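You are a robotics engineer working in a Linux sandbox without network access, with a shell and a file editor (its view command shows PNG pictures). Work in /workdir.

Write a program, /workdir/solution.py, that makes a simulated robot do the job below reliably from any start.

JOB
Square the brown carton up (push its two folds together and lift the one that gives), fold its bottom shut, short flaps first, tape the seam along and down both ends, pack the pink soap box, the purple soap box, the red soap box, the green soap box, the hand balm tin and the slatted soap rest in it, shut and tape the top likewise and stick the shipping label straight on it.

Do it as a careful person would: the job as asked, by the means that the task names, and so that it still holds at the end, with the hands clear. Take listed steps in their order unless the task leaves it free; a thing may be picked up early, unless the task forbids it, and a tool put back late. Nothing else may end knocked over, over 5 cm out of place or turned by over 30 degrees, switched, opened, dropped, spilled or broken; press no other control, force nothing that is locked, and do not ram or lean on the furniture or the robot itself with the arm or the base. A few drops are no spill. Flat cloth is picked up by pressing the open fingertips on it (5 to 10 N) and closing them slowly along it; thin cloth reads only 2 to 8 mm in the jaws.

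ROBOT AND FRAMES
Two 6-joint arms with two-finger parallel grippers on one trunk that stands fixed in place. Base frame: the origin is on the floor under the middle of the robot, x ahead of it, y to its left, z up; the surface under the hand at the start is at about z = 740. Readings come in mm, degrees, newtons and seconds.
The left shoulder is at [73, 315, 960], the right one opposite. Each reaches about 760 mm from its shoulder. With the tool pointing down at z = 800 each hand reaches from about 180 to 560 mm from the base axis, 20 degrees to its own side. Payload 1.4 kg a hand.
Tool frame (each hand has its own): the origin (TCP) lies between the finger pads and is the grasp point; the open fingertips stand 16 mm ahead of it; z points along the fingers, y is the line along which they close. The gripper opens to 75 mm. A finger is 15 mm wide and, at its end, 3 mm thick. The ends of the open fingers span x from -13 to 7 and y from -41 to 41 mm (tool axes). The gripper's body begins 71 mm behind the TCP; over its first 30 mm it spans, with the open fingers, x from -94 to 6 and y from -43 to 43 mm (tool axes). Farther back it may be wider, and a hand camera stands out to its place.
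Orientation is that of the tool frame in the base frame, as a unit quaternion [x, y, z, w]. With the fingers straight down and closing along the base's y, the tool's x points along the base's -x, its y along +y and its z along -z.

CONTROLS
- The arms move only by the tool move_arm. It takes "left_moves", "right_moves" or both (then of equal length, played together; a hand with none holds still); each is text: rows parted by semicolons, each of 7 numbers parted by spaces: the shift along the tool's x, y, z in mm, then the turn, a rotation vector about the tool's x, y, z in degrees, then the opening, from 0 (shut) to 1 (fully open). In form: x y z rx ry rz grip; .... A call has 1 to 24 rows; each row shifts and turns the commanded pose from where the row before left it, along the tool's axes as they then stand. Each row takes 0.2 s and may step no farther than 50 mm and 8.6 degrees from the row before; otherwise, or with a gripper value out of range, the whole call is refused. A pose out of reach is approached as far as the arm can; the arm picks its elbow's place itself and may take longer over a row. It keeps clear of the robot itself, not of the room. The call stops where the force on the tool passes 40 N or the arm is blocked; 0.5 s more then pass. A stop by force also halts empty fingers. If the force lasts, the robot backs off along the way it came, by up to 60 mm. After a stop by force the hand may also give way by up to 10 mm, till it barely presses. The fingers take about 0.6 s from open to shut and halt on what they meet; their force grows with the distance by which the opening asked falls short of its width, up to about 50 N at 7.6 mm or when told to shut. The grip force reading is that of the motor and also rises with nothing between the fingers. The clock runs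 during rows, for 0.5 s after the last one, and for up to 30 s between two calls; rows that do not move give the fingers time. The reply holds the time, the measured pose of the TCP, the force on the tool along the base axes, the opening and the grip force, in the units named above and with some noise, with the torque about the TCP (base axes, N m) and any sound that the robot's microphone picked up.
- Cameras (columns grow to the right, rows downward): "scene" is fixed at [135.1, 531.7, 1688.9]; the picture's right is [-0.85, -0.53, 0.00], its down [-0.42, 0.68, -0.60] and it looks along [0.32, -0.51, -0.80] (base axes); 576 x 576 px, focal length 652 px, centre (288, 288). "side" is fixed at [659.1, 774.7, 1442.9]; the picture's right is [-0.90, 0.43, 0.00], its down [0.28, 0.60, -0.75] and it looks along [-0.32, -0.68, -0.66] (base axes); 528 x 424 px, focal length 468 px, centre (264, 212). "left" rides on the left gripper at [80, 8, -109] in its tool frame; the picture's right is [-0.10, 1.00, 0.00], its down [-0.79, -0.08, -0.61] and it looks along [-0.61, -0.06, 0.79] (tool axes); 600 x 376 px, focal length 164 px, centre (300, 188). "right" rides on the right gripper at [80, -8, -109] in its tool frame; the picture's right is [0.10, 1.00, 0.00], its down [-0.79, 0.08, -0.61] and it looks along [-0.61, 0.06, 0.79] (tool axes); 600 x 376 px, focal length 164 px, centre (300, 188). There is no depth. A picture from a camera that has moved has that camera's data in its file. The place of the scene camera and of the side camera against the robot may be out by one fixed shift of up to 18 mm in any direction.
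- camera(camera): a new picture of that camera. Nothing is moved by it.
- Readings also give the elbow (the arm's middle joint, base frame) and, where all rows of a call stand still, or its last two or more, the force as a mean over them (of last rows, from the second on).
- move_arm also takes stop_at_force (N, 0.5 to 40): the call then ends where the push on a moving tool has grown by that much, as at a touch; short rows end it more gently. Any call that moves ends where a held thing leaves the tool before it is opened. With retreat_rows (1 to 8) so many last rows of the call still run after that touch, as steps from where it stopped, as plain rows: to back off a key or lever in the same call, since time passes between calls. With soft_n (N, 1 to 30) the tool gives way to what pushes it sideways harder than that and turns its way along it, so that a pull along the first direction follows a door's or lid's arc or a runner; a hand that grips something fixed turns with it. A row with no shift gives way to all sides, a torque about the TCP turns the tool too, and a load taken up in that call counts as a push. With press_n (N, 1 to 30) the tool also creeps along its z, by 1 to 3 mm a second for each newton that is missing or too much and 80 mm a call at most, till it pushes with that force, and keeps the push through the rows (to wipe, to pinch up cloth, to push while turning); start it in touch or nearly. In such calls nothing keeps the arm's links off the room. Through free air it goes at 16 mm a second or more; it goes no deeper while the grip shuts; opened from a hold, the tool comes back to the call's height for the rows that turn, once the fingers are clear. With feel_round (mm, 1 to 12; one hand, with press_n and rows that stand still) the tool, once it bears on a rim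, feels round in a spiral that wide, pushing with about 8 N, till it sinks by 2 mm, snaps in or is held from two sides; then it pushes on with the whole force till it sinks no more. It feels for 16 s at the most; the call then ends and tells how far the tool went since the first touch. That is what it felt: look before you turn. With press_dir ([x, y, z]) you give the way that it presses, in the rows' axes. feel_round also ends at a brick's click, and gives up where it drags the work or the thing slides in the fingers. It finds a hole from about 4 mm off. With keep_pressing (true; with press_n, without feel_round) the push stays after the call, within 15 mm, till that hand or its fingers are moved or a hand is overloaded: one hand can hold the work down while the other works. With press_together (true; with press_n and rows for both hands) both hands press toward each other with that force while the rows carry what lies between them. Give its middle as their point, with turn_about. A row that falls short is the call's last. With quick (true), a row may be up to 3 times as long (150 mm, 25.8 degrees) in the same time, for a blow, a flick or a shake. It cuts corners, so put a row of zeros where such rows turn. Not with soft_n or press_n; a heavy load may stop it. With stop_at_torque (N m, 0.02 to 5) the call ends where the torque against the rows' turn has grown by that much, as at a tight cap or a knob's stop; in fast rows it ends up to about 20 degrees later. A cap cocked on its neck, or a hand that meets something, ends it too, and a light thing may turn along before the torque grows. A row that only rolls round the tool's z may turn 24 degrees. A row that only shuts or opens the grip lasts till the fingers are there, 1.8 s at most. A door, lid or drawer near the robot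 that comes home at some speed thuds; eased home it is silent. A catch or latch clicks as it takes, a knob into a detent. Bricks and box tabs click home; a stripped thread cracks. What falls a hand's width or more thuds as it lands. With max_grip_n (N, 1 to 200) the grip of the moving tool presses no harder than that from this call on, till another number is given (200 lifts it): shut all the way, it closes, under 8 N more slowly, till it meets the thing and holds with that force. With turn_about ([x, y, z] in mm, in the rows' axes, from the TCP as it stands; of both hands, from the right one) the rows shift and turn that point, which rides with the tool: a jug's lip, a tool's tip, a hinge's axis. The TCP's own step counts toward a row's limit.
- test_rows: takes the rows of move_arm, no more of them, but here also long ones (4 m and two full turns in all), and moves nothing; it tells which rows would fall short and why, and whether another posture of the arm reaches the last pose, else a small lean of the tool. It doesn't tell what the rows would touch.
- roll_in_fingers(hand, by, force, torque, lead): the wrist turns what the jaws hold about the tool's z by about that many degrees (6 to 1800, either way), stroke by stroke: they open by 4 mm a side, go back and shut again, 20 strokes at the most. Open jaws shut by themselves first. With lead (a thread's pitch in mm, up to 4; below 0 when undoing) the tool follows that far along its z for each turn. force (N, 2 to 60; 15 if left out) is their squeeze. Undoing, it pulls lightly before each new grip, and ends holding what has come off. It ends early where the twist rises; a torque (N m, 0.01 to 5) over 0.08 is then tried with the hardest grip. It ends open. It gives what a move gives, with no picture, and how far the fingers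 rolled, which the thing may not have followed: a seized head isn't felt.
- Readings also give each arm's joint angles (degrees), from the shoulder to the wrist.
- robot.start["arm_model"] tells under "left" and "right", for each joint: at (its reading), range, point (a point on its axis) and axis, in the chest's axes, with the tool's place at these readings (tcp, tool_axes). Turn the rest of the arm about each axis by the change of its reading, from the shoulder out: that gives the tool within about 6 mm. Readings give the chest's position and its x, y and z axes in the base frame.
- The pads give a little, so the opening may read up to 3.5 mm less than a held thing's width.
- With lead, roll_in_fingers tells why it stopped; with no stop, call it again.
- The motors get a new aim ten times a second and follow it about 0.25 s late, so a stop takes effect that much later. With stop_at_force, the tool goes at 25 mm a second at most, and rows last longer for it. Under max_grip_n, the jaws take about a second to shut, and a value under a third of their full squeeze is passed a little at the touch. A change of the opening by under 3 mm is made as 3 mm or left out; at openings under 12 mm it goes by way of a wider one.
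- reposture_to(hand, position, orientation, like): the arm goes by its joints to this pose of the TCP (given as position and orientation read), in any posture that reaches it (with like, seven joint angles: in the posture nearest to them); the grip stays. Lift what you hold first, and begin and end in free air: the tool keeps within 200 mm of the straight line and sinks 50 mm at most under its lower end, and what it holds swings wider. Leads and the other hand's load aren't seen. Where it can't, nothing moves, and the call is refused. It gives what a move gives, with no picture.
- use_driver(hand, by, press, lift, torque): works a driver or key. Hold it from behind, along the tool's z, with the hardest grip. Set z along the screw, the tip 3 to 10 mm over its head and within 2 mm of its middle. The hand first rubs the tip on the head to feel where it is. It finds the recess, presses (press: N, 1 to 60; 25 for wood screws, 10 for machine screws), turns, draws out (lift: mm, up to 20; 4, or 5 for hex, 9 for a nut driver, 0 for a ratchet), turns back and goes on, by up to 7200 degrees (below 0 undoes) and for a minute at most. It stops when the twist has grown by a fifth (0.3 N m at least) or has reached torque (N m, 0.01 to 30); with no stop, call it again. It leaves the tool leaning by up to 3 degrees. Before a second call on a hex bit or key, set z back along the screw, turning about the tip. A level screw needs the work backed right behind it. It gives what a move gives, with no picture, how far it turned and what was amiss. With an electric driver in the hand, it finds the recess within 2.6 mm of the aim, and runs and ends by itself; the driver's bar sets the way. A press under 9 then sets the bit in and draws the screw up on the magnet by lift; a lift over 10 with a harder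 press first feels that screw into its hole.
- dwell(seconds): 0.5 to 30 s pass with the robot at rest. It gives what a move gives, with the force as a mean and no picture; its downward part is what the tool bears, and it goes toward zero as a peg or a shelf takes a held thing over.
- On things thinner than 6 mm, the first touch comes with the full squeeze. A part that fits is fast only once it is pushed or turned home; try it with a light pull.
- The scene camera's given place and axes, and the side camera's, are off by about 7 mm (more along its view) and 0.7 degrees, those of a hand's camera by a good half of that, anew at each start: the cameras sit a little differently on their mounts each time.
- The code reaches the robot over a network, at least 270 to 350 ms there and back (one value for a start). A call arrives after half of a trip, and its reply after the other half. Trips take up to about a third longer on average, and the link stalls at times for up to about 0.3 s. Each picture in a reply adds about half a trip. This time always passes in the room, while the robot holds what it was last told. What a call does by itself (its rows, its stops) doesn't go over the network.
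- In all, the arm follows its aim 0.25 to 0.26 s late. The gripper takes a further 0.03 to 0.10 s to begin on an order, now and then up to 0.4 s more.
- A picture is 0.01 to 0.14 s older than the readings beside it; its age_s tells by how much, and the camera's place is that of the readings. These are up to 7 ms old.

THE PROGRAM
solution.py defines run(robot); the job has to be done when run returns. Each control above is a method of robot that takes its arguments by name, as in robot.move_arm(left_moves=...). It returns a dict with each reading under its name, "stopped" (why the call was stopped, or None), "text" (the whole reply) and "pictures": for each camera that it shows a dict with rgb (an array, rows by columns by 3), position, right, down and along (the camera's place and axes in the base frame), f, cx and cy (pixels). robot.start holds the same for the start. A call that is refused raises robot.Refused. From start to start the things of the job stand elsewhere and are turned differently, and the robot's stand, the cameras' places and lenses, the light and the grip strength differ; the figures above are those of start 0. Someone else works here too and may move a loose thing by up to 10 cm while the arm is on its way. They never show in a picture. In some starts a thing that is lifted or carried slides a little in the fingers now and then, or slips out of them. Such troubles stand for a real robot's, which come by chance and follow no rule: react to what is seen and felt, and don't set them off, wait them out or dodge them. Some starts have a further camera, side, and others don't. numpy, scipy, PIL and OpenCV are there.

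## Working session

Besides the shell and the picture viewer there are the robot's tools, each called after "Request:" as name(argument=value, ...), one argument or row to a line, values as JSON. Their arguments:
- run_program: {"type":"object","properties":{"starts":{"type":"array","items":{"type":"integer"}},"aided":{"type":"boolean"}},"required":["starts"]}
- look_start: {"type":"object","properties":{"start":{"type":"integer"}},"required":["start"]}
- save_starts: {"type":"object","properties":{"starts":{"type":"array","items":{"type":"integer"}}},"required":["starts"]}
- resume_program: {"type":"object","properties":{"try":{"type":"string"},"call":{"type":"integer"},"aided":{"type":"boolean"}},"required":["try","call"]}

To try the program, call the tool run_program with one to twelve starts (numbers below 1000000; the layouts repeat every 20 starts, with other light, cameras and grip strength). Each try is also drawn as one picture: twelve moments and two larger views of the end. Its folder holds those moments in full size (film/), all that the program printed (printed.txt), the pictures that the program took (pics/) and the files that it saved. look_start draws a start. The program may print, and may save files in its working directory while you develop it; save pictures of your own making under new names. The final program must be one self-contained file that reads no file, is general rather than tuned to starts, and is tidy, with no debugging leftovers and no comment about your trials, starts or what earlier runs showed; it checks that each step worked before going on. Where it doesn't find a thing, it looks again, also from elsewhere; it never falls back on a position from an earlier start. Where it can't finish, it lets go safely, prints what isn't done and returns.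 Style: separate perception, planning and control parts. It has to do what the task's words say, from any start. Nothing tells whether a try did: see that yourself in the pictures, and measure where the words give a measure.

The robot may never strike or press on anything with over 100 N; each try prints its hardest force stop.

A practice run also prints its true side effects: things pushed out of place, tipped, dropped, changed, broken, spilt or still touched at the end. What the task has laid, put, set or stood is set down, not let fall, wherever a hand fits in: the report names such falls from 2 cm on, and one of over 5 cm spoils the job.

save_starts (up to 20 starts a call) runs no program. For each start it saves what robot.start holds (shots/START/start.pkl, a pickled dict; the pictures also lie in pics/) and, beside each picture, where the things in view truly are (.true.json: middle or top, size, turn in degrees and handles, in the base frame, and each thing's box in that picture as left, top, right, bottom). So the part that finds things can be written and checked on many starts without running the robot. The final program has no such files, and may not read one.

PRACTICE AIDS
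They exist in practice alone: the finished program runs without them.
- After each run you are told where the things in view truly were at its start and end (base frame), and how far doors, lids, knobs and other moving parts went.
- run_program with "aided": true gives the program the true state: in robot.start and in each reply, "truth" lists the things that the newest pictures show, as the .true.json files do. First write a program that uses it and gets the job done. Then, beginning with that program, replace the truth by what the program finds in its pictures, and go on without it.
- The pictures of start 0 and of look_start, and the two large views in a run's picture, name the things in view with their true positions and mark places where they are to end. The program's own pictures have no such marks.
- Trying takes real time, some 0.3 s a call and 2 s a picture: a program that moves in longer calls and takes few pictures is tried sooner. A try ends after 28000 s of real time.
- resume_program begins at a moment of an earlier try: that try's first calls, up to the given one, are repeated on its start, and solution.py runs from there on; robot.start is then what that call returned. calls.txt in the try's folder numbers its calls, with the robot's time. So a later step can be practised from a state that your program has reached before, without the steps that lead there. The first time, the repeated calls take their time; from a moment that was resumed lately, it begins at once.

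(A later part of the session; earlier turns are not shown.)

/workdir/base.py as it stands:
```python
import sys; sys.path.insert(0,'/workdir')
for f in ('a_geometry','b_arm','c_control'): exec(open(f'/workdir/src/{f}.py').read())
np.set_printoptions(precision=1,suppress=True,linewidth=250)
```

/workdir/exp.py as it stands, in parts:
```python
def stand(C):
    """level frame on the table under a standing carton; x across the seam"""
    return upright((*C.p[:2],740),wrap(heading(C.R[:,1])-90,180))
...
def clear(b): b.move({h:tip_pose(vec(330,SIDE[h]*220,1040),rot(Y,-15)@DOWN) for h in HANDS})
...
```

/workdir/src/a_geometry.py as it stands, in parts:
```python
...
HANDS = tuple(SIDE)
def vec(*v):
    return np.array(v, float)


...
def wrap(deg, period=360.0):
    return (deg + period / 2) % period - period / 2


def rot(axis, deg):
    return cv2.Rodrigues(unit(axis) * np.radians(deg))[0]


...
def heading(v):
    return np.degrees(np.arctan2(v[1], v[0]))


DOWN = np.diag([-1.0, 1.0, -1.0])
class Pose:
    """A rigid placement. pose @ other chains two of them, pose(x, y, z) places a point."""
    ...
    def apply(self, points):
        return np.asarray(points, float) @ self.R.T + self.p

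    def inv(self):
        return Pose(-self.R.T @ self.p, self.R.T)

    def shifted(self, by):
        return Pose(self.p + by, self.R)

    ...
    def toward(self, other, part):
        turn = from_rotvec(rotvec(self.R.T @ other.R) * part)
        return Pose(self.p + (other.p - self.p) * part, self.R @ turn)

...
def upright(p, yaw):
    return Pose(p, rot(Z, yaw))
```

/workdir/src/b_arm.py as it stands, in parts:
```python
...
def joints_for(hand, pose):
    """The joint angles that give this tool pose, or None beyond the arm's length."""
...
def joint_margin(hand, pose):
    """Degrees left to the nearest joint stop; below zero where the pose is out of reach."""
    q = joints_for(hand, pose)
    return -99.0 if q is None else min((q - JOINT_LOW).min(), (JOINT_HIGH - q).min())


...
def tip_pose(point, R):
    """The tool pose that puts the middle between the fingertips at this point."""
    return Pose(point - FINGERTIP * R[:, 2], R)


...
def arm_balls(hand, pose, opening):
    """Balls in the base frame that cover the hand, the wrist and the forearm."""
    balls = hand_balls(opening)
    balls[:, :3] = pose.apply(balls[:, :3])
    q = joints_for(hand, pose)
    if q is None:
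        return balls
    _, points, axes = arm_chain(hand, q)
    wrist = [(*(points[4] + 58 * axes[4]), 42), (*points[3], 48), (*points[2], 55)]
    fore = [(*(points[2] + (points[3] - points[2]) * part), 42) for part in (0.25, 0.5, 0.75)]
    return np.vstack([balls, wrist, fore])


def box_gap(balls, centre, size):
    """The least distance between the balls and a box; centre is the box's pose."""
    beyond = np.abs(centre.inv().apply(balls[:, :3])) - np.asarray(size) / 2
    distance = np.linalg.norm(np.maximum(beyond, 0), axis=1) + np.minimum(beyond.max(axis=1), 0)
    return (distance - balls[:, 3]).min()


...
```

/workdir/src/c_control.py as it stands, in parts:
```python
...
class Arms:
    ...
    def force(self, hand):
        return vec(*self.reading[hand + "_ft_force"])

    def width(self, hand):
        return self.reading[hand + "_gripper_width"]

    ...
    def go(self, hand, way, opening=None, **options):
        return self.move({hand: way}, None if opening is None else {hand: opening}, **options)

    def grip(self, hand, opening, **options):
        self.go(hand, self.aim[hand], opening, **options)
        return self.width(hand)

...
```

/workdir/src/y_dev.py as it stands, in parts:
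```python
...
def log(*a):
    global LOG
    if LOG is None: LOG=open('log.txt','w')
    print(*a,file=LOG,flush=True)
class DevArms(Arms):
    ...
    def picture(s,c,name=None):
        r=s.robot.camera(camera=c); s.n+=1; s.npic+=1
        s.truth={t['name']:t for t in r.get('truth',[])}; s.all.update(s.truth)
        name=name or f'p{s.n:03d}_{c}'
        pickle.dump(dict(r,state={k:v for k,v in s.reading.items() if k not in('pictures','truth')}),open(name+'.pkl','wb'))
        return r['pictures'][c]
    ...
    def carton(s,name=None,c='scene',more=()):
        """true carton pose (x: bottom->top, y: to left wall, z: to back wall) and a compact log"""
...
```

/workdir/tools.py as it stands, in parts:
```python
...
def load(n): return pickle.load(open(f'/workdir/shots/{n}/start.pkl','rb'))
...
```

```bash
cd /workdir && ls runs | tr '\n' ' '; echo; for r in 014; do d=$(ls -d runs/${r}_*); echo == $d; awk '/^class DevArms/{f=1} f&&/return C$/{g=1;next} g' $d/solution.py; done; echo ==== tumble; cat old/tumble1.py
```

```text
002_start3 003_start3 004_start3 005_start3 006_start3 007_start3 008_start3 009_start3 010_start3 011_start3 012_start3 013_start3 014_start3 015_start3 016_start3 017_start3 018_start3 019_start3 020_start3 021_start3 022_start3 023_start3 024_start3 025_start3 026_start3 027_start3 028_start3 029_start3 030_start3 031_start3 032_start3 033_start3 034_start3 035_start3 036_start3 037_start3 038_start3 039_start3 040_start3 041_start3 042_start3 043_start3 044_start3 045_start3 046_start3 047_start3 048_start3 049_start3 
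== runs/014_start3
==== tumble
def tumble(b,C,goal,far=131):
    h='right'; Q=rot(Z,wrap(heading(C.R[:,1])-90)); py=-15; p0=28
    R0=rot(Y,p0)@rot(Z,38)@rot(X,-90)@TOOL_AT_ZERO
    tip0=C.p+Q@vec(-131+38,py,70)
    P0=tip_pose(tip0,Q@R0)
    back=-Q@X*55
    b.go(h,[P0.shifted(back+Z*60),P0.shifted(back)],60); b.go(h,P0,step=15); b.picture(h,'h0')
    b.grip(h,0); b.carton('t0')
    def way(t,z):
        x=tip0[0]+(goal[0]+82-tip0[0])*t
        return tip_pose(vec(x,tip0[1]+(goal[1]+py-tip0[1])*t,z),rot(Y,(90-p0)*t)@R0)
    z1=740+far+131-38
    for i,(t,z) in enumerate(((.2,tip0[2]+50),(.5,z1+30),(1,z1+75))):
        P=way(t,z)
        if t==1: P=P.shifted(-X*70)
        b.go(h,P,step=20); b.carton(f't{i+1}')
    for i,(dx,dz) in enumerate(((-70,60),(-50,50),(-25,30),(0,3))):
        b.go(h,way(1,z1+dz).shifted(X*dx),step=15); b.carton(f'u{i}')
    b.grip(h,40); b.carton('u4')
    b.go(h,b.aim[h].shifted(vec(0,-40,50))); return b.carton('u5')
def run(robot):
    b=DevArms(robot)
    b.move({'right':tip_pose(vec(330,-230,980),DOWN),'left':tip_pose(vec(300,300,950),DOWN)})
    C=b.carton('a') or upright((389,-54,823.5),0)
    tumble(b,C,(370,0))
```

```bash
cd /workdir && d=runs/014_start3; grep -n "^def \|^class " $d/solution.py | tail -12; awk '/^def run|^def square|^def open/{f=1} f' $d/solution.py | tail -70; cut -c1-200 $d/log.txt | grep -v "^\[" | tail -40
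```

```text
88:def upright(p, yaw):
106:def arm_base(hand):
110:def joints_for(hand, pose):
130:def arm_chain(hand, q):
144:def joint_margin(hand, pose):
150:def under_load(hand, pose, force, at=None):
161:def tip_pose(point, R):
169:class Trouble(Exception):
173:class Arms:
250:def log(*a):
254:class DevArms(Arms):
285:def run(robot):
def run(robot):
    b=DevArms(robot)
    C=upright((388,60,740),2); Q=C.R; W=50
    off={'left':vec(0,0,16),'right':vec(0,-W/2,16)}
    def T(h,y,z,R,F=(0,0,0)): return under_load(h,Pose(C(0,y,z)-R@off[h],R),Q@vec(*F),C(0,y,z))
    L=lambda *a:T('left',*a); Rt=lambda *a:T('right',*a)
    tip=lambda h:C.inv().apply(b.pose(h).apply(off[h]))
    lean=lambda a: Q@rot(X,a)@DOWN
    Rl,Rr=lean(-15),lean(18)
    b.move({'left':[L(120,100,Rl),L(120,15,Rl)],'right':[Rt(-282,100,Rr),Rt(-282,15,Rr)]},{'left':0,'right':W})
    b.go('left',L(120,-10,Rl),stop_at_force=4); zl=tip('left')[2]
    b.go('right',Rt(-282,-10,Rr),stop_at_force=4); zr=tip('right')[2]
    def tips(): log('   tips',[tip(h)-[0,0,z] for h,z in(('left',zl),('right',zr))],b.force('left'),b.force('right'),b.width('right'))
    b.move({'left':L(120,zl+3,Rl),'right':Rt(-282,zr+5,Rr)}); b.resync(*HANDS); b.verbose=False
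    b.move({'left':L(105,zl+3,Rl),'right':Rt(-285,zr+5,Rr)}); tips()
    Rl=lean(-30); hl,hr=3,5
    b.move({'left':[L(105,zl+hl,Rl),L(101,zl+hl,Rl)],'right':[Rt(-283,zr+hr,Rr),Rt(-280,zr+hr,Rr)]}); tips()
    for F,dz in ((10,0),(20,0),(28,0),(28,15),(28,30)):
        b.move({'left':L(102-F*.25,zl+hl,Rl,[0,-F,0]),'right':Rt(-278+F*.25,zr+hr+dz,Rr,[0,F,F*dz/380])},step=8); tips(); b.see()
    y0=-115
    for phi,F in ((20,10),(30,5),(45,3),(60,3)):
        b.move({'left':L(101-F*.25,zl+hl,Rl,[0,-F,0]),'right':Rt(y0-160*cos(phi),zr+hr+160*sin(phi)-phi/5,Rr,[0,F,0])},step=10); tips()
        b.see(f's{phi}')
    F=2
    for phi,sh in ((60,0),(70,50),(80,100),(92,100)):
        b.move({'left':L(101-sh,zl+14,Rl,[0,-F,0]),'right':Rt(y0-sh-160*cos(phi),zr+hr+160*sin(phi)-14,Rr,[0,F,0 if phi<90 else -5])},step=10); tips()
        b.see(f't{phi}')
    b.go('left',[L(101-sh+50,zl+25,Rl),L(101-sh+150,120,lean(-20))],step=20); tips(); b.see('w')
    V=lambda p,F=(0,0,0):Rt(y0-sh-160*cos(p),zr+hr+160*sin(p)-14,Rr,F)
    for p in (105,120,130,140):
        b.go('right',V(p,(0,0,-4)),step=10); tips(); b.see(f'v{p}')
    b.go('right',[V(p).shifted(vec(0,0,6)) for p in (130,120,110,100,90)]+[V(90).shifted(vec(0,0,60))],step=15); b.see('e0'); b.dwell(5); b.see('e1')
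   tips [array([  1.4, 105.6,   3.7]), array([  -0.9, -284.3,    6.1])] [-2.8  0.5  0.9] [-1.3  0.5 -0.3] 49.9
   tips [array([  0.7, 102.5,   3.6]), array([  -1.3, -279.9,    6. ])] [ 0.  -0.3  0.8] [-1.1 -0.7  0.7] 49.9
   tips [array([ 0.2, 96.2,  5.7]), array([  -0.4, -271.5,    7.7])] [1.  9.7 0.6] [ -1.5 -11.1   2.4] 50.8
   [8] carton  BBF=0 BTF=0 BW=178 FTF=0 LBF=0 LTF=0 LW=2
   tips [array([ 0.5, 92.8,  7.4]), array([  -1.5, -268.1,    7.6])] [-1.  19.2  0.3] [  1.8 -20.3   0.5] 51.7
   [10] carton  BBF=0 BTF=0 BW=178 FTF=0 LBF=0 LTF=0 LW=2
   tips [array([ 1.6, 90.7,  6.9]), array([  -2.1, -265.6,    8. ])] [-0.3 27.4  2.4] [  3.3 -25.7   3.4] 52.1
   [12] carton  BBF=0 BTF=0 BW=178 FTF=0 LBF=0 LTF=0 LW=2
   tips [array([ 1.5, 90.4,  6.8]), array([  -2.3, -265.5,   22.3])] [-0.6 26.3 -0.7] [  0.2 -24.7   0.3] 52.1
   [14] carton  BBF=0 BTF=0 BW=173 LBF=0 LTF=0 LW=7 RBF=0
   tips [array([ 1.5, 89.5,  6.6]), array([  -3.1, -264.4,   38.6])] [-0.7 24.3 -0.5] [  1.3 -23.7   0.8] 51.9
   [16] carton  BBF=0 BTF=0 BW=167 LBF=0 LTF=0 LW=13 RBF=0 RTF=0
   tips [array([ 2.2, 96.1,  4.1]), array([  -2.5, -262.7,   57.5])] [-0.6  7.  -0.5] [ 2.3 -6.8 -0.1] 50.6
   [18] carton s20 BBF=0 BTF=0 BW=160 LBF=0 LTF=0 LW=20 RBF=0 RTF=0
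   tips [array([ 1.6, 99.9,  3.2]), array([  -2. , -255.9,   79.2])] [-0.9  6.  -1.7] [-0.3 -4.9 -1. ] 50.4
   [20] carton s30 BBF=0 BTF=0 BW=159 LBF=0 LTF=0 LW=21 RBF=0 RTF=0
   tips [array([  0.8, 103.1,   0.8]), array([  -2.5, -233.1,  109.2])] [-1.   3.7  2.4] [ 1.  -4.3 -0.6] 50.4
   [22] carton s45 BBF=0 BTF=0 BW=144 LBF=0 LTF=0 LW=36 RBF=0 RTF=0
   tips [array([  0.8, 103. ,   1. ]), array([  -2.3, -200.7,  133.3])] [0.3 3.4 1.2] [ 0.3 -5.1  1.8] 50.4
   [24] carton s60 BBF=0 BTF=0 BW=126 LBF=0 LTF=0 LW=54 RBF=0 RTF=0
   tips [array([ -0.1, 105.1,   9.2]), array([  -2.6, -200.7,  131.5])] [ 0.3  3.1 -1.7] [-0.3 -4.9  3.2] 50.4
   [26] carton t60 BBF=0 BTF=0 BW=125 LBF=0 LTF=0 LW=55 RBF=0 RTF=0
   tips [array([-0.8, 62.3,  8. ]), array([  -5.2, -225.3,  142.6])] [-0.8  6.3 -0.5] [ 0.9 -4.2  3.9] 50.4
   [28] carton t70 BBF=0 BTF=0 BW=118 LBF=0 LTF=0 LW=62 RBF=0 RTF=0
   tips [array([-1.4, 14.1,  7.3]), array([  -6.6, -249.3,  152.8])] [-2.8  8.3 -1.1] [-2.2 -4.9  7.9] 50.2
   [30] carton t80 BBF=0 BTF=0 BW=109 LBF=0 LTF=0 LW=71 RBF=0 RTF=0
   tips [array([-1.4, 14. ,  7.3]), array([  -6.6, -221.7,  158.4])] [-1.7  7.1 -0.4] [ 0.5 -6.8 21.2] 50.2
   [32] carton t92 BBF=0 BTF=0 BW=98 LBF=0 LTF=0 LW=82 RBF=0 RW=82
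   tips [array([ -0.2, 148.7, 119.8]), array([  -6.8, -218.5,  159.3])] [ 0.4 -0.8 -0.8] [ 0.6 -6.2 22. ] 49.9
   [34] carton w BBF=0 BTF=0 BW=99 LW=81 RBF=0 RTF=0 RW=81
   tips [array([ -0. , 148.7, 119.7]), array([  -4.5, -158.5,  158.4])] [-0.2 -0.9 -0.9] [-1.   1.6 18.5] 49.3
   [36] carton v105 BBF=0 BTF=0 BW=76 LBF=0 LW=104 RBF=0 RTF=0 RW=104
   tips [array([ -0. , 148.7, 119.8]), array([   0.6, -123. ,  133. ])] [ 1.  -1.1 -1. ] [-2.6  0.   3.1] 49.7
   [38] carton v120 BBF=0 BTF=0 BW=51 LBF=0 LW=129 RBF=0 RTF=0 RW=129
   tips [array([  0.1, 148.7, 119.9]), array([  -0.1, -118.2,  114.5])] [ 1.  -0.1 -0.3] [-1.3 -3.9  7.8] 49.9
   [40] carton v130 BBF=0 BTF=0 BW=45 LBF=0 LW=135 RBF=0 RTF=0 RW=135
   tips [array([  0.1, 148.8, 119.9]), array([  -3. , -116.1,  106.2])] [ 0.4 -0.3 -0.9] [ 2.3 -9.3 29.3] 50.4
   [42] carton v140 BBF=0 BTF=0 BW=45 LBF=0 LW=135 RBF=0 RTF=0 RW=135
   [44] carton e0 pose=([389.0, -54.0, 742.0], -90.0, 0) BBF=0 BTF=0 BW=93 LW=87 RTF=0 RW=87
   [46] carton e1 pose=([389.0, -54.0, 742.0], -90.0, 0) BBF=0 BTF=0 BW=93 LW=87 RTF=0 RW=87
```

```bash
cd /workdir && for r in 042 043 047 048 032; do d=$(ls -d runs/${r}_*); echo == $d; awk '/^def run/{f=1} f' $d/solution.py; done; cat tmp/g9.py; ls runs/049_start3 runs/049_start3/film
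```

```text
== runs/042_start3
def run(robot):
    b=DevArms(robot); b.verbose=False; restore(b,41); b.opening={'left':35,'right':0}
    W=upright((418.5,-31,740),70); top=185
    def GA(y,z,lam,fy=0,fz=0):
        G=gun_at(W,y,z+7,lam); return gun_aim(G,FLIP,(W.R@vec(0,fy,fz),G.apply(ROLLER)))
    def st(n,*more):
        b.picture('scene',n); log(f'[{b.n}]',n,'read',roller(b,W),'F',W.R.T@b.force('right'),gun_true(b,W),b.all.get('brown carton',{}).get('centre'))
        for c in more: b.picture(c,n+c[0])
    st('t0','left','right','side')
    b.go('right',GA(-127.5,top-55,0),step=8); st('t1')
    b.go('right',GA(-127.5,top-55,0,6.5),step=8); st('t2','right')
    b.go('right',[GA(-127.5,top-15,0,5,2),GA(-127.5,top-3,0,2.5,2)],step=8); st('t3')
    b.go('right',[GA(-126,top+8,0,1.2,2),GA(-120,top+18,0,1,2)],step=8); st('t4')
    b.go('right',[GA(-112,top+16,0,1,0),GA(-105,top+14,0,1.5,-5)],step=8); st('t5','left','right')
    b.go('right',GA(-30,top+14,3,1.5,-8),step=10); st('t6','left','right')
    b.go('left',[hold_both(W,top),hold_both(W,top+30)],step=15)
    b.go('left',[hold_side(W,top+30,y=30)],0); b.go('left',[hold_side(W,top,y=30),hold_side(W,top,22,y=30)],step=10); st('t7')
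    b.go('right',GA(100,top+14,42,1.5,-8),step=12); st('t8','right')
    b.go('right',[GA(113,top+14,46,1.5,-5),GA(124,top+9,48,1,-3)],step=8); st('t9')
    b.go('right',[GA(129,top,48,0,-2),GA(128,top-10,48,-2,-2)],step=8); st('ta')
    b.go('right',GA(127.5,top-35,48,-4,-2),step=10); st('tb')
    b.go('right',GA(127.5,top-62,48,-4,-2),step=10); st('tc','right','side')
== runs/043_start3
def run(robot):
    b=DevArms(robot); b.verbose=False; restore(b,42,28); b.opening={'left':0,'right':0}
    W=upright((417,-32.5,740),70.3); top=185
    def GA(y,z,lam,fy=0,fz=0):
        G=gun_at(W,y,z+7,lam); return gun_aim(G,FLIP,(W.R@vec(0,fy,fz),G.apply(ROLLER)))
    def st(n,*more):
        b.picture('scene',n); log(f'[{b.n}]',n,'read',roller(b,W),'F',W.R.T@b.force('right'),gun_true(b,W),b.all.get('brown carton',{}).get('centre'))
        for c in more: b.picture(c,n+c[0])
    b.go('right',[GA(125,top+14,42,1.5,-5)],step=8); st('t9')
    b.go('right',[GA(145,top+10,42,1,-3)],step=8); st('ta')
    b.go('right',[GA(150,top-10,44,0,-2)],step=8); st('tb')
    b.go('right',GA(140,top-20,45,-4,-2),step=8); st('tc')
    b.go('right',GA(140,top-45,46,-5,-2),step=8); st('td')
    b.go('right',GA(140,top-70,46,-5,-2),step=8); st('te','side')
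== runs/047_start3
def run(robot):
    b=DevArms(robot); b.verbose=False; restore(b,43); b.opening={'left':0,'right':0}
    W=upright((417,-32.5,740),70.3); top=185
    def GA(y,z,lam,fy=0,fz=0,x=0):
        G=gun_at(W,y,z+7,lam,x); return gun_aim(G,FLIP,(W.R@vec(0,fy,fz),G.apply(ROLLER)))
    b.go('right',GA(138,top-60,46,-4),step=8); b.go('right',GA(138,top-60,34,-4),step=8,turn=4)
    b.go('right',[GA(175,top-55,25),GA(170,top-20,10,x=-190)]); 
    b.go('left',[hold_side(W,top,y=30),hold_side(W,top+60,y=30,),hold_side(W,top+60,y=30).shifted(vec(-80,120,0))])
    G1=upright((354,-282,780),-85)
    up=gun_at(W,0,top-20,0,x=-230); mid=G1.shifted(Z*170).toward(up,.4)
    b.go('right',[gun_aim(G,FLIP) for G in (up,mid,G1.shifted(Z*170))],step=30)
    lay_gun(b,G1,FLIP); gun_truth(b,name='g1')
    b.go('right',tip_pose(vec(330,-260,1000),DOWN)); C=b.carton('a'); W=stand(C) if C else W
    quarter(b,W,125,113.4,0,upright((400,0,740),75))
== runs/048_start3
def run(robot):
    b=DevArms(robot); b.verbose=False
    W=upright((417.4,-35,740),70.1); W1=upright((400,0,740),75)
    quarter(b,W,125,113.4,0,W1,F=8)
== runs/032_start3
def run(robot):
    b=DevArms(robot); b.verbose=False
    b.move({h:b.aim[h].shifted(Z*50) for h in HANDS})
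    clear(b); C=b.carton('a'); W=stand(C) if C else upright((375,-12,740),0)
    W1=upright((340,20,740),80)
    yaw_turn(b,W,W1); clear(b)
    C=b.carton('b'); W=stand(C) if C else W1; b.verbose=True
    fold_long(b,W,181.5); b.carton('c')
    clear(b); b.carton('d')
exec(open('/workdir/base.py').read()); import tools
names=['pink soap box','purple soap box','red soap box','green soap box','hand balm tin','slatted soap rest']
for n in range(20):
    T=tools.truth(n); row=[]
    for k in names:
        t=T.get(k)
        if not t: row.append('   ?   '); continue
        ax=t['yaw']+(0 if 'rest' in k else 90); c=vec(*t['centre']); o=[]
        for lean in (0,12,25):
            o.append(max(min(joint_margin('left',Pose(c+Z*dz,rot(Z,a)@rot(Y,-lean)@DOWN)) for dz in (10,55)) for a in ((ax,ax+180) if 'tin' not in k else range(-90,91,30))))
        row.append(f"({c[0]:.0f},{c[1]:.0f},{wrap(ax,180):.0f}) "+'/'.join(f'{max(x,-9):.0f}' for x in o))
    print(n,' | '.join(row))
runs/049_start3:
a.pkl
b.pkl
calls.txt
film
film.png
l1.pkl
log.txt
pics
printed.txt
q0.pkl
q1.pkl
q2.pkl
q3.pkl
q4.pkl
q5.pkl
rec.pkl
s1.pkl
solution.py

runs/049_start3/film:
00_345s.png
01_364s.png
02_366s.png
03_372s.png
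04_374s.png
05_377s.png
06_382s.png
07_386s.png
08_389s.png
09_403s.png
10_406s.png
11_406s.png
```

View /workdir/runs/049_start3/film/11_406s.png

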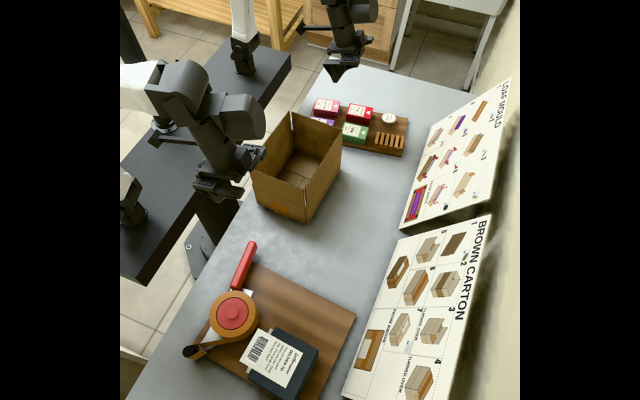

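View /workdir/start0/pics/000_scene.png

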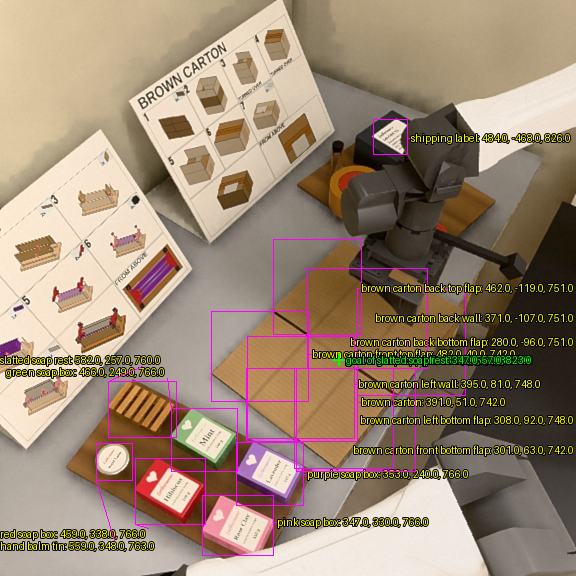

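```bash
cd /workdir && ./lg 49 | tail -22; python3 tmp/g9.py
```

```text
 axes [-7.8 1.8 6. ] [ 6. -0.7 8. ]
3 F [6.9 0.9 0.6] [-6.4 3.2 1.9] err [-2.6 3.5 -0.4] [ 1.9 -4.7 2.3]
 [9] carton q3 p=[397.9 4. 795. ] yaw=-99.7 th=-92 roll=0 res=2 BBF=90 BTF=2 FBF=90 FTF=6 LTF=1 LW=88 RBF=90
 axes [ 0. 0.3 10. ] [ 9.9 -1.7 0. ]
4 F [7. 2. 0.8] [-9.8 -0.6 5.6] err [-0.8 2.5 0.6] [ 1.9 -4. 4.9]
 [11] carton q4 p=[394.5 7.9 792.3] yaw=-100.7 th=-90 roll=-0 res=1 BBF=90 BTF=1 FBF=90 FTF=4 LBF=90 LW=88 RBF=90
 axes [ 0. -0. 10.] [ 9.8 -1.9 -0. ]
5 F [-1.4 0.9 -1. ] [-0.3 -0.3 -1.5] err [52.7 -0.6 -1.1] [-52.4 1. -1.3]
 [14] carton q5 p=[394.5 8.4 792.4] yaw=-100.7 th=-90 roll=-0 res=2 BBF=90 BTF=1 FBF=90 FTF=1 LTF=1 RTF=1
 axes [ 0. -0. 10.] [ 9.8 -1.8 -0. ]
 [16] carton a p=[394.6 8.6 792.3] yaw=-100.9 th=-90 roll=0 res=1 BTF=1 FTF=1 LTF=1 RTF=1
yaw margin 39.01930415828109
 [23] carton b p=[375.6 13.2 792.3] yaw=175.6 th=-90 roll=0 res=2 BTF=1 LTF=1 LW=88 RTF=1
pink soap box {'name': 'pink soap box', 'centre': [342.0, 325.0, 766.0], 'size': [54.0, 82.0, 31.0], 'yaw': -79.0, 'tilt': 0, 'foot_top_z': [751.0, 782.0]}
purple soap box {'name': 'purple soap box', 'centre': [355.0, 236.0, 766.0], 'size': [54.0, 82.0, 31.0], 'yaw': -81.0, 'tilt': 0, 'foot_top_z': [751.0, 782.0]}
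red soap box {'name': 'red soap box', 'centre': [454.0, 340.0, 766.0], 'size': [54.0, 82.0, 31.0], 'yaw': -83.0, 'tilt': 0, 'foot_top_z': [751.0, 782.0]}
green soap box {'name': 'green soap box', 'centre': [467.0, 251.0, 766.0], 'size': [54.0, 82.0, 31.0], 'yaw': -85.0, 'tilt': 0, 'foot_top_z': [751.0, 782.0]}
hand balm tin {'name': 'hand balm tin', 'centre': [553.0, 356.0, 763.0], 'size': [49.0, 49.0, 24.0], 'yaw': -82.0, 'tilt': 0, 'foot_top_z': [751.0, 775.0]}
slatted soap rest {'name': 'slatted soap rest', 'centre': [581.0, 267.0, 760.0], 'size': [90.0, 52.0, 19.0], 'yaw': 8.0, 'tilt': 0, 'foot_top_z': [751.0, 770.0]}
shipping label {'name': 'shipping label', 'centre': [521.0, -464.0, 826.0], 'size': [76.0, 114.0, 0.0], 'yaw': -95.0, 'tilt': 0, 'foot_top_z': [825.0, 827.0]}
order board {'name': 'order board', 'centre': [460.0, 296.0, 745.0], 'size': [170.0, 330.0, 11.0], 'yaw': -82.0, 'tilt': 0, 'foot_top_z': [740.0, 751.0]}
red tape gun {'name': 'red tape gun', 'centre': [379.0, -375.0, 780.0], 'size': [307.0, 125.0, 58.0], 'yaw': -85.0, 'tilt': 0, 'foot_top_z': [751.0, 809.0], 'handles': [[353.0, -284.0, 780.0]]}
0 (347,330,7) 44/44/30 | (353,240,5) 43/47/33 | (459,338,3) 29/48/59 | (466,249,1) 28/47/61 | (559,348,4) 17/30/56 | (582,257,4) -9/22/52
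1 (390,321,2) 40/55/40 | (389,231,0) 39/55/42 | (503,320,-2) 20/42/64 | (502,230,-4) 19/41/64 | (603,321,-1) -9/-9/48 | (618,229,-1) -9/-9/43
2 (360,291,62) 45/48/42 | (437,245,60) 36/43/47 | (418,388,58) 36/49/55 | (495,342,56) 25/39/52 | (467,475,59) 29/43/65 | (555,441,59) -9/22/44
3 (342,325,11) 44/42/29 | (355,236,9) 43/47/34 | (454,340,7) 30/49/57 | (467,251,5) 28/47/62 | (553,356,8) 19/31/57 | (581,267,8) -9/22/52
4 (503,585,-69) 8/-9/13 | (418,558,-71) 27/33/38 | (538,478,-73) 13/13/12 | (452,450,-75) 33/34/30 | (570,383,-72) 13/24/53 | (488,340,-72) 31/35/38
5 (402,293,-84) 42/37/30 | (492,297,-86) 31/32/28 | (397,406,-88) 40/45/40 | (487,410,-90) 28/33/37 | (391,506,-87) 35/50/58 | (482,526,-87) 18/29/38
6 (261,390,-12) 37/28/18 | (238,303,-14) 29/18/6 | (370,361,-16) 42/51/38 | (347,274,-18) 44/44/30 | (467,338,-15) 35/48/63 | (459,245,-15) 30/49/59
7 (250,331,12) 33/21/9 | (264,242,10) 36/26/14 | (362,348,8) 42/48/34 | (376,260,6) 41/52/38 | (460,366,9) 35/48/61 | (490,278,9) 25/45/66
8 (335,298,6) 45/40/27 | (339,208,4) 44/45/32 | (448,303,2) 32/50/55 | (452,213,0) 29/48/59 | (548,309,3) 20/34/59 | (568,218,3) -9/26/54
9 (291,333,7) 43/30/17 | (298,243,5) 45/33/21 | (404,341,3) 38/54/44 | (410,251,1) 37/54/46 | (503,350,4) 29/42/65 | (526,260,4) 13/39/62
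10 (332,313,6) 45/40/26 | (337,223,4) 44/44/31 | (445,320,2) 32/50/55 | (450,230,0) 30/49/58 | (545,328,3) 21/34/59 | (566,237,3) -9/28/55
11 (396,411,-2) 37/53/47 | (388,321,-4) 40/54/40 | (508,401,-6) 16/39/61 | (500,311,-8) 21/43/64 | (608,394,-5) -9/-9/44 | (616,301,-5) -9/-9/45
12 (391,263,79) 40/34/27 | (478,241,77) 32/34/29 | (418,372,75) 38/46/52 | (506,351,73) 25/33/41 | (441,470,76) 33/47/65 | (534,463,76) -1/24/39
13 (349,326,12) 44/44/31 | (362,237,10) 42/49/36 | (461,343,8) 29/48/60 | (474,254,6) 27/46/64 | (559,360,9) 17/30/56 | (589,271,9) -9/17/51
14 (346,417,-85) 45/47/41 | (256,414,-87) 36/30/25 | (349,304,-89) 37/30/22 | (259,301,89) 25/24/20 | (354,204,-88) 46/50/42 | (262,186,-88) 37/30/25
15 (498,246,-78) 27/34/40 | (587,260,-80) 8/-9/15 | (480,358,-82) 33/29/24 | (569,372,-84) 11/10/9 | (463,457,-81) 31/44/66 | (551,486,-81) 10/-9/15
16 (281,357,-12) 40/29/18 | (258,270,-14) 34/23/10 | (390,328,-16) 40/55/42 | (367,241,-18) 42/50/36 | (487,304,-15) 33/45/66 | (478,211,-15) 25/46/66
17 (263,332,5) 36/24/11 | (266,242,3) 37/26/14 | (375,336,1) 41/51/37 | (379,246,-1) 40/53/39 | (475,343,2) 33/47/65 | (495,251,2) 23/44/66
18 (394,388,-3) 38/54/45 | (384,299,-5) 40/53/39 | (506,375,-7) 18/40/62 | (496,286,-9) 22/43/65 | (606,366,-6) -9/-9/46 | (611,273,-6) -9/-9/46
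19 (371,317,11) 42/50/36 | (383,228,9) 40/55/42 | (483,332,7) 25/45/66 | (495,243,5) 22/43/64 | (582,347,8) 7/21/52 | (610,258,8) -9/-9/45
```

```bash
cd /workdir
cat > tmp/g10.py <<'E'
exec(open('/workdir/base.py').read())
def walls(W,balls,top=184.5):
    o=[]
    for c,s in (((0,111.7,top/2),(166,3.5,top)),((0,-111.7,top/2),(166,3.5,top)),((81.7,0,top/2),(3.5,226,top)),((-81.7,0,top/2),(3.5,226,top))):
        o.append(box_gap(balls,W@Pose(c),s))
    return np.array(o)
for psi in (0,12,25,40):
  W=upright((375,10,740),psi)
  for lean,ys in ((25,(-53,-47,-41)),(15,(-35,-28)),(0,(-6,0,6)),(-10,(10,20))):
    for y in ys:
        R=W.R@rot(Z,-90)@rot(Y,-lean)@DOWN
        g=np.min([walls(W,arm_balls('left',tip_pose(W(0,y,z),R),64)) for z in range(16,230,10)],0)
        m=[joint_margin('left',tip_pose(W(0,y,z),R)) for z in (16,100,225)]
        print(psi,lean,y,g,np.array(m))
E
python3 tmp/g10.py
```

```text
0 25 -53 [13.6  4.4 10.1 22.9] [61.  45.9 18.7]
0 25 -47 [ 7.6 10.4  9.7 22.9] [61.4 46.3 19.2]
0 25 -41 [ 1.6 16.4  9.3 22.9] [61.9 46.6 19.6]
0 15 -35 [11.3  4.4  7.8 22.9] [49.6 34.7  5.8]
0 15 -28 [ 4.3 11.4  7.3 22.9] [50.3 35.3  6.9]
0 0 -6 [ 12.  -20.    0.7  22.9] [ 34.   19.4 -99. ]
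0 0 0 [  6.  -14.7   0.4  22.9] [ 34.9  20.3 -12.5]
0 0 6 [-0.  -9.   0.  22.9] [ 35.8  21.2 -10.2]
0 -10 10 [ 18.9 -40.   -0.2  22.9] [ 23.3   9.1 -99. ]
0 -10 20 [  8.9 -29.5  -0.8  22.9] [ 25.3  11.1 -99. ]
12 25 -53 [13.6  4.4 19.2 22.9] [64.6 49.5 22.4]
12 25 -47 [ 7.6 10.4 18.9 22.9] [65.2 50.1 23.1]
12 25 -41 [ 1.6 16.4 18.5 22.9] [65.9 50.6 23.7]
12 15 -35 [11.3  2.9 16.2 22.9] [51.2 36.3  7.4]
12 15 -28 [ 4.3  8.3 15.8 22.9] [52.1 37.2  8.8]
12 0 -6 [ 12.  -24.8   9.2  22.9] [ 32.6  18.  -99. ]
12 0 0 [  5.9 -20.4   8.8  22.9] [ 33.7  19.1 -99. ]
12 0 6 [ -0.1 -15.2   8.5  22.9] [ 34.8  20.2 -12.8]
12 -10 10 [ 18.9 -41.3   8.5  22.9] [ 19.7   5.3 -99. ]
12 -10 20 [  8.9 -35.9   8.   22.9] [ 22.1   7.9 -99. ]
25 25 -53 [13.6  4.4 23.  22.9] [67.3 52.2 25.2]
25 25 -47 [ 7.6 10.4 22.9 22.9] [68.1 52.9 26.1]
25 25 -41 [ 1.6 16.4 23.  22.9] [68.9 53.6 26.8]
25 15 -35 [11.3  0.5 22.9 23. ] [52.4 37.6  8.5]
25 15 -28 [ 4.3  5.3 22.9 22.9] [53.5 38.6 10.2]
25 0 -6 [ 11.9 -27.4  19.5  22.9] [ 31.5  16.8 -99. ]
25 0 0 [  6.  -24.2  19.3  22.9] [ 32.7  18.1 -99. ]
25 0 6 [ -0.  -19.8  19.1  22.9] [ 34.   19.4 -99. ]
25 -10 10 [ 18.9 -36.6  19.2  22.9] [ 16.8   1.9 -99. ]
25 -10 20 [  8.9 -40.8  18.5  22.9] [ 19.5   5.1 -99. ]
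40 25 -53 [13.6  4.4 22.9 22.9] [68.9 53.8 26.9]
40 25 -47 [ 7.6 10.4 22.9 23. ] [69.8 54.6 27.8]
40 25 -41 [ 1.6 16.4 22.9 22.9] [70.7 55.4 28.7]
40 15 -35 [11.3 -0.8 22.9 22.9] [53.2 38.3  9.2]
40 15 -28 [ 4.3  3.7 22.9 22.9] [54.4 39.5 11. ]
40 0 -6 [ 12.  -28.3  22.9  22.9] [ 30.8  16.1 -99. ]
40 0 0 [  6.  -26.1  22.9  23. ] [ 32.1  17.5 -99. ]
40 0 6 [ -0.  -22.3  22.9  23. ] [ 33.5  18.9 -99. ]
40 -10 10 [ 18.9 -33.7  22.9  22.9] [ 14.9  -0.3 -99. ]
40 -10 20 [  8.9 -43.7  22.9  22.9] [ 17.9   3.4 -99. ]
```

```bash
cd /workdir && sed -i 's/wrist = \[(\*(points\[4\] + 58 \* axes\[4\]), 42)/wrist = [(*(points[4] + 54 * axes[4]), 33)/' src/b_arm.py && cat > tmp/g10.py <<'E'
exec(open('/workdir/base.py').read())
def walls(W,balls,top=184.5):
    o=[]
    for c,s in (((0,111.7,top/2),(166,3.5,top)),((0,-111.7,top/2),(166,3.5,top)),((81.7,0,top/2),(3.5,226,top)),((-81.7,0,top/2),(3.5,226,top))):
        o.append(box_gap(balls,W@Pose(c),s))
    return np.array(o)
for c in ((375,10),(350,-60),(350,80),(400,-60)):
  az=heading(vec(*c)-(60,300)); psi=az+8
  W=upright((*c,740),psi); print(c,psi)
  for lean,y in ((25,47),(32,58),(38,68)):
    for k in (1,-1):
        P=lambda z:tip_pose(W(-4,k*y,z),W.R@rot(Y,-np.interp(z,(60,205),(3,20)))@rot(Z,k*90)@rot(Y,-lean)@DOWN)
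        g=np.min([walls(W,arm_balls('left',P(z),64)) for z in range(16,230,10)],0)
        m=[joint_margin('left',P(z)) for z in (16,100,150,215)]
        print('  ',lean,k*y,g,np.array(m),joints_for('left',P(100)))
E
python3 tmp/g10.py
```

```text
(375, 10) -34.633752008544214
   25 47 [10.4  7.6  9.5  6.7] [20.4 20.1 19.8 19.6] [-41.8  31.3  93.3  51.1  25.7 -97.9]
   25 -47 [ 7.6 10.4 13.2  6.7] [38.5 38.8 39.  39. ] [-44.6  30.   95.7  42.2 -23.3  79.2]
   32 58 [12.8  9.9  7.4  6.7] [18.1 17.7 17.3 17. ] [ -43.3   32.8   92.3   52.7   32.8 -100.3]
   32 -58 [ 9.9 12.8 10.5  6.7] [37.5 37.7 37.8 37.9] [-43.   30.2  97.   40.2 -30.5  80.3]
   38 68 [14.6 14.   6.8  6.7] [15.9 15.5 15.  14.5] [ -44.5   34.5   91.3   54.3   38.7 -102.5]
   38 -68 [14.  14.6  8.   6.7] [36.8 36.9 37.  37.1] [-41.8  30.7  97.9  38.3 -36.7  81.1]
(350, -60) -43.14662565964667
   25 47 [10.4  7.6  9.5  6.7] [20.3 20.1 19.8 19.6] [-50.4  38.7  81.3  55.7  25.8 -97.9]
   25 -47 [ 7.6 10.4 13.1  6.7] [38.4 38.6 38.8 36.5] [-53.   37.2  84.1  46.7 -23.3  79.4]
   32 58 [12.8  9.9  7.4  6.7] [18.1 17.8 17.4 17.2] [ -51.8   40.2   80.1   57.5   32.7 -100.2]
   32 -58 [ 9.9 12.8 10.5  6.7] [37.5 37.6 37.8 37.8] [-51.5  37.2  85.5  44.6 -30.5  80.4]
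   38 68 [14.6 14.   6.8  6.7] [16.1 15.6 15.2 14.8] [ -52.9   41.8   79.    59.2   38.7 -102.4]
   38 -68 [14.  14.6  8.   6.7] [36.9 37.  37.1 37.1] [-50.4  37.6  86.5  42.7 -36.7  81. ]
(350, 80) -29.184706453233126
   25 47 [10.4  7.6  9.5  6.7] [20.6 20.3 20.  19.6] [-36.2  18.6 112.2  44.8  25.7 -97.7]
   25 -47 [ 7.6 10.4 13.3  6.7] [38.9 39.2 39.5 39.7] [-39.5  17.3 114.3  36.1 -23.2  78.8]
   32 58 [12.8  9.9  7.4  6.7] [18.  17.6 17.1 16.6] [ -38.    20.2  111.4   46.3   32.8 -100.4]
   32 -58 [ 9.9 12.8 10.5  6.7] [37.5 37.7 38.  38.2] [-37.7  17.6 115.4  34.2 -30.5  80.3]
   38 68 [14.6 14.   6.8  6.7] [15.6 15.  14.4 13.8] [ -39.4   21.9  110.7   47.7   38.7 -103. ]
   38 -68 [14.  14.6  7.9  6.7] [36.5 36.7 36.9 37. ] [-36.2  18.3 116.3  32.4 -36.7  81.3]
(400, -60) -38.63657704161672
   25 47 [10.4  7.6  9.5  6.7] [20.2 20.  19.8 19.6] [-45.9  46.6  67.5  61.6  25.8 -98. ]
   25 -47 [ 7.6 10.4 13.1  6.7] [38.3 33.8 35.1 32.9] [-48.3  44.9  70.9  52.2 -23.3  79.5]
   32 58 [12.8  9.9  7.4  6.7] [18.1 17.8 17.5 17.3] [ -47.2   48.2   66.    63.5   32.7 -100.2]
   32 -58 [ 9.9 12.8 10.5  6.7] [37.5 36.  37.2 35.1] [-47.   44.8  72.5  50.  -30.5  80.4]
   38 68 [14.6 14.   6.7  6.7] [16.2 15.8 15.4 15.1] [ -48.2   50.    64.5   65.4   38.7 -102.2]
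   38 -68 [14.  14.6  8.   6.7] [36.9 37.1 37.1 37.1] [-46.   45.1  73.7  48.  -36.7  80.9]
```

```bash
cd /workdir
cat >> lib1.py <<'E'
def turn_plans(W0,W1,top,hands=HANDS,up=12):
    out=[]
    for h in hands:
      for k in (1,-1):
        for turn in (wrap(W1.yaw-W0.yaw),wrap(W1.yaw-W0.yaw+180)):
          for fin in (1,-1):
            for tilt in (0,20,35):
                L=tip_pose(vec(k*81.7,-fin*tilt,top-33),rot(Z,fin*90)@rot(Y,-tilt)@DOWN)
                way=[upright(W0.p+(W1.p-W0.p)*t+Z*u,W0.yaw+turn*t)@L for t,u in ((0,50),(0,0),(0,up),(.33,up),(.66,up),(1,up),(1,0),(1,50))]
                out.append((round(min(25,min(joint_margin(h,P) for P in way))-abs(turn)/20-tilt/20,1),h,k,round(turn),fin,tilt,way))
    return sorted(out,key=lambda r:-r[0])
def yaw_turn(b,W0,W1,top,**k):
    best=turn_plans(W0,W1,top,**k); log('opts',[r[:6] for r in best[:3]])
    h,way=best[0][1],best[0][-1]
    b.go(h,[way[0].shifted(Z*20),way[1]],50); b.grip(h,0,max_grip_n=200); b.go(h,way[2:7],step=20); b.grip(h,40); b.go(h,way[7])
GOODS=[('pink soap box',22),('purple soap box',22),('red soap box',22),('green soap box',22),('hand balm tin',18),('slatted soap rest',14)]
def pack_one(b,W,name,depth,k,floor):
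    t=b.all[name]; c=vec(*t['centre']); H=t['size'][2]; wid=min(t['size'][:2]); ax=t['yaw']+(0 if 'rest' in name else 90)
    opts=[]
    for lean in (22,26,30):
        for a in ((ax,ax+180) if 'tin' not in name else range(-90,91,15)):
            R=rot(Z,a)@rot(Y,-lean)@DOWN; off=0 if 'tin' in name else 10
            P=tip_pose(c+rot(Z,a)@vec(off,0,H/2-depth+2),R)
            opts.append((min(20,*[joint_margin('left',P.shifted(Z*d)) for d in (0,60)])+lean/2-abs(wrap(a))/100,lean,P))
    m,lean,P=max(opts,key=lambda o:o[0]); log(name,m,lean)
    y=np.interp(lean,(22,30),(43,55))
    Q=lambda z:tip_pose(W(0,k*y,floor+H-depth+2+z),W.R@rot(Y,-np.interp(z+floor,(60,195),(0,20)))@rot(Z,k*90)@rot(Y,-lean)@DOWN)
    b.go('left',[P.shifted(Z*90),P.shifted(Z*40),P],75,step=25)
    w=b.grip('left',0,max_grip_n=10); log('  grip',w,b.reading['left_gripper_force'])
    hi=200-floor
    over=Q(hi); mid=P.shifted(Z*200).toward(over,.3)
    b.go('left',[P.shifted(Z*50),mid,over]); b.picture('left',name[:3]+'0')
    b.go('left',[Q(z) for z in np.linspace(hi,12,6)[1:]],step=25); b.picture('left',name[:3]+'1'); log('  F',b.force('left'),b.width('left'))
    b.go('left',Q(1),step=6); log('  F',b.force('left'),b.width('left'))
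    b.grip('left',wid+12); b.go('left',[Q(z) for z in np.linspace(0,hi,6)[1:]],step=30)
    b.picture('left',name[:3]+'2'); C=b.carton(name[:3]+'s'); t=b.all[name]; log('  at',W.inv().apply(t['centre']),t['yaw'],t['tilt'])
    return floor+H
E
cat > exp0.py <<'E'
def run(robot):
    b=DevArms(robot); b.verbose=False
    W=upright((394.6,8.6,740),79); A=upright((375,10,740),-32)
    yaw_turn(b,W,A,184.5); clear(b); C=b.carton('a'); W=stand(C) if C else A
    if not b.all:
        import json,glob
        for f in glob.glob('/workdir/shots/3/pics/*.true.json'): b.all.update({t['name']:t for t in json.load(open(f))['things']})
    floor={1:7.5,-1:7.5}
    for i,(name,depth) in enumerate(GOODS):
        k=(-1,1)[i%2]; floor[k]=pack_one(b,W,name,depth,k,floor[k])
    clear(b); b.carton('z')
E
cat lib1.py exp0.py > exp.py; ./mk; python3 dry.py 49 16
```

```text
opts [(np.float64(20.6), 'right', -1, 69, -1, 20), (np.float64(19.8), 'right', -1, 69, -1, 35), (np.float64(8.7), 'left', -1, -111, -1, 20)]
pink soap box 34.89 30
  grip 0.0 41.7
  F [-1.8  0.9 -2.3] 0.0
  F [-1.8  0.9 -2.3] 0.0
  at [-194.9  249.6   26. ] -79.0 0
purple soap box 34.91 30
  grip 0.0 41.7
  F [-1.8  0.9 -2.3] 0.0
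  F [-1.8  0.9 -2.3] 0.0
  at [-136.7  181.1   26. ] -81.0 0
red soap box 34.93 30
  grip 0.0 41.7
  F [-1.8  0.9 -2.3] 0.0
  F [-1.8  0.9 -2.3] 0.0
  at [-107.9  321.7   26. ] -83.0 0
green soap box 34.95 30
  grip 0.0 41.7
  F [-1.8  0.9 -2.3] 0.0
  F [-1.8  0.9 -2.3] 0.0
  at [-49.7 253.1  26. ] -85.0 0
hand balm tin 35.0 30
  grip 0.0 41.7
  F [-1.8  0.9 -2.3] 0.0
  F [-1.8  0.9 -2.3] 0.0
  at [-32.4 387.8  23. ] -82.0 0
slatted soap rest 34.92 30
  grip 0.0 41.7
  F [-1.8  0.9 -2.3] 0.0
  F [-1.8  0.9 -2.3] 0.0
  at [ 38.5 327.1  20. ] 8.0 0
min arm gap (104, 406.3) min joint margin (7, 389.1) time 461.9
```

Request:
resume_program(
  try="049_start3",
  call=239,
  aided=true,
)

```text
start 3: the program ran to its end; ended at 548 s after 75 calls; force stops 5, the hardest at 62 N; side effects: none; picture: runs/050_start3/film.png
truly, at the start (base frame, mm): pink soap box middle [342.0, 325.0, 766.0], turned -79.0 degrees; brown carton inside top [344.0, 58.0, 823.0], turned -88.0 degrees; purple soap box middle [355.0, 236.0, 766.0], turned -81.0 degrees; red soap box middle [454.0, 340.0, 766.0], turned -83.0 degrees; green soap box middle [467.0, 251.0, 766.0], turned -85.0 degrees; hand balm tin middle [553.0, 356.0, 763.0], turned -82.0 degrees; slatted soap rest middle [581.0, 267.0, 760.0], turned 8.0 degrees; shipping label middle [521.0, -464.0, 826.0], turned -95.0 degrees; brown carton back bottom flap middle [302.0, -103.0, 751.0], turned to 0.0 degrees (shut 90.0, open 0.0); brown carton back wall middle [394.0, -100.0, 751.0], turned to 178.0 degrees (shut 90.0, open 0.0); brown carton front bottom flap middle [297.0, 57.0, 742.0], turned to 0.0 degrees (shut 90.0, open 0.0); brown carton left bottom flap middle [300.0, 87.0, 748.0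], turned to 0.0 degrees (shut 90.0, open 0.0); brown carton right wall middle [395.0, -130.0, 745.0], turned to 2.0 degrees (shut 90.0, open 0.0); order board middle [460.0, 296.0, 745.0], turned -82.0 degrees; brown carton left wall middle [388.0, 90.0, 748.0], turned to 2.0 degrees (shut 90.0, open 0.0); brown carton back top flap middle [485.0, -97.0, 751.0], turned to 0.0 degrees (shut 90.0, open 0.0)
truly, at the end (base frame, mm): brown carton middle [562.0, 238.0, 792.0], turned 8.0 degrees; pink soap box middle [575.0, 211.0, 761.0], turned -82.0 degrees; brown carton inside top [573.0, 157.0, 748.0], turned 8.0 degrees; purple soap box middle [352.0, 258.0, 766.0], turned -83.0 degrees; red soap box middle [646.0, 156.0, 763.0], turned -157.0 degrees; green soap box middle [464.0, 291.0, 766.0], turned -86.0 degrees; hand balm tin middle [562.0, 367.0, 763.0], turned -88.0 degrees; slatted soap rest middle [579.0, 283.0, 760.0], turned 6.0 degrees; shipping label middle [521.0, -464.0, 826.0], turned -95.0 degrees; brown carton left top flap middle [493.0, 145.0, 865.0], turned to 51.4 degrees (shut 90.0, open 0.0); brown carton front top flap middle [559.0, 260.0, 877.0], turned to -32.9 degrees (shut 90.0, open 0.0); brown carton left wall middle [462.0, 141.0, 792.0], turned to 90.6 degrees (shut 90.0, open 0.0); red tape gun middle [379.0, -375.0, 780.0], turned -85.0 degrees; brown carton back top flap middle [583.0, 71.0, 884.0], turned to -6.2 degrees (shut 90.0, open 0.0); order board middle [459.0, 315.0, 745.0], turned -83.0 degrees; brown carton left bottom flap middle [502.0, 146.0, 745.0], turned to 89.7 degrees (shut 90.0, open 0.0)
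truly, parts that move: brown carton back bottom flap turns from 90 (shut) to 0 (open) degrees: 0 at the start, 0 to 90.3 on the way, 90 at the end; brown carton back wall turns from 90 (shut) to 0 (open) degrees: 178 at the start, 89.3 to 178 on the way, 89.4 at the end; brown carton front bottom flap turns from 90 (shut) to 0 (open) degrees: 0 at the start, 0 to 90.2 on the way, 90 at the end; brown carton left bottom flap turns from 90 (shut) to 0 (open) degrees: 0 at the start, 0 to 90 on the way, 89.7 at the end; brown carton right wall turns from 90 (shut) to 0 (open) degrees: 2 at the start, 2 to 90.7 on the way, 90.6 at the end; brown carton left wall turns from 90 (shut) to 0 (open) degrees: 2 at the start, 2 to 90.7 on the way, 90.6 at the end; brown carton back top flap turns from 90 (shut) to 0 (open) degrees: 0 at the start, -19.7 to 2.9 on the way, -6.2 at the end; brown carton front top flap turns from 90 (shut) to 0 (open) degrees: 0.8 at the start, -59.3 to 5.7 on the way, -32.9 at the end
```

```bash
cd /workdir && ./lg | head -30
```

```text
/workdir/runs/050_start3
opts [(np.float64(20.6), 'right', -1, 69, -1, 20), (np.float64(19.8), 'right', -1, 69, -1, 35), (np.float64(8.7), 'left', -1, -111, -1, 20)]
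 [7] carton a p=[375.7 -2.5 792.3] yaw=-30.6 th=-90 roll=-0 res=1 BTF=1 LTF=1 LW=88 RTF=1
pink soap box 34.89 30
 grip 54.6 11.4
 F [-3.1 2.1 0.3] 54.6
 TEXT[14] ['the left forearm leant on something, up to 5 N']
 F [-1.5 0.7 1.1] 54.6
 TEXT[15] ['the left forearm leant on something, up to 6 N']
 TEXT[16] ['the left forearm leant on something, up to 5 N']
 [18] carton pins p=[375.7 -2.3 792.3] yaw=-30.7 th=-90 roll=0 res=1 BTF=1 FTF=-1 LTF=1 RBF=90 RTF=1
 at [ 8.4 -43.2 23. ] 148.0 0
purple soap box 34.91 30
 TEXT[19] ['stopped in row 19 (left hand): the force on the tool passed its limit at 62 N (the readings are from after the stop); the commanded pose is now the measured one']
 grip 0.0 33.5
 TEXT[23] ['the left forearm leant on something, up to 20 N']
 F [-4.1 2.7 10.4] 0.0
 TEXT[25] ['the left forearm leant on something, up to 26 N']
 F [-5.7 1.2 14.8] 0.0
 TEXT[26] ['the left forearm leant on something, up to 37 N', 'hardest press of base, trunk or arm so far: 32 N', 'stopped in row 1 (left hand): the arm was blocked (forearm on something outside); the commanded pose is now the measured one'
 TEXT[27] ['the left forearm leant on something, up to 12 N', 'hardest press of base, trunk or arm so far: 32 N']
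 [29] carton purs p=[336.8 55.3 792.3] yaw=-5.4 th=-90 roll=-0 res=1 BTF=-1 FBF=90 LTF=-5 LW=91
 at [-143.5 198.1 26. ] -82.0 0
red soap box 34.94 30
 TEXT[30] ['hardest press of base, trunk or arm so far: 32 N']
 TEXT[31] ['hardest press of base, trunk or arm so far: 32 N']
 grip 54.6 8.2
 TEXT[32] ['hardest press of base, trunk or arm so far: 32 N']
 TEXT[34] ['hardest press of base, trunk or arm so far: 32 N']
 F [-5.2 3.6 20.1] 53.9
```

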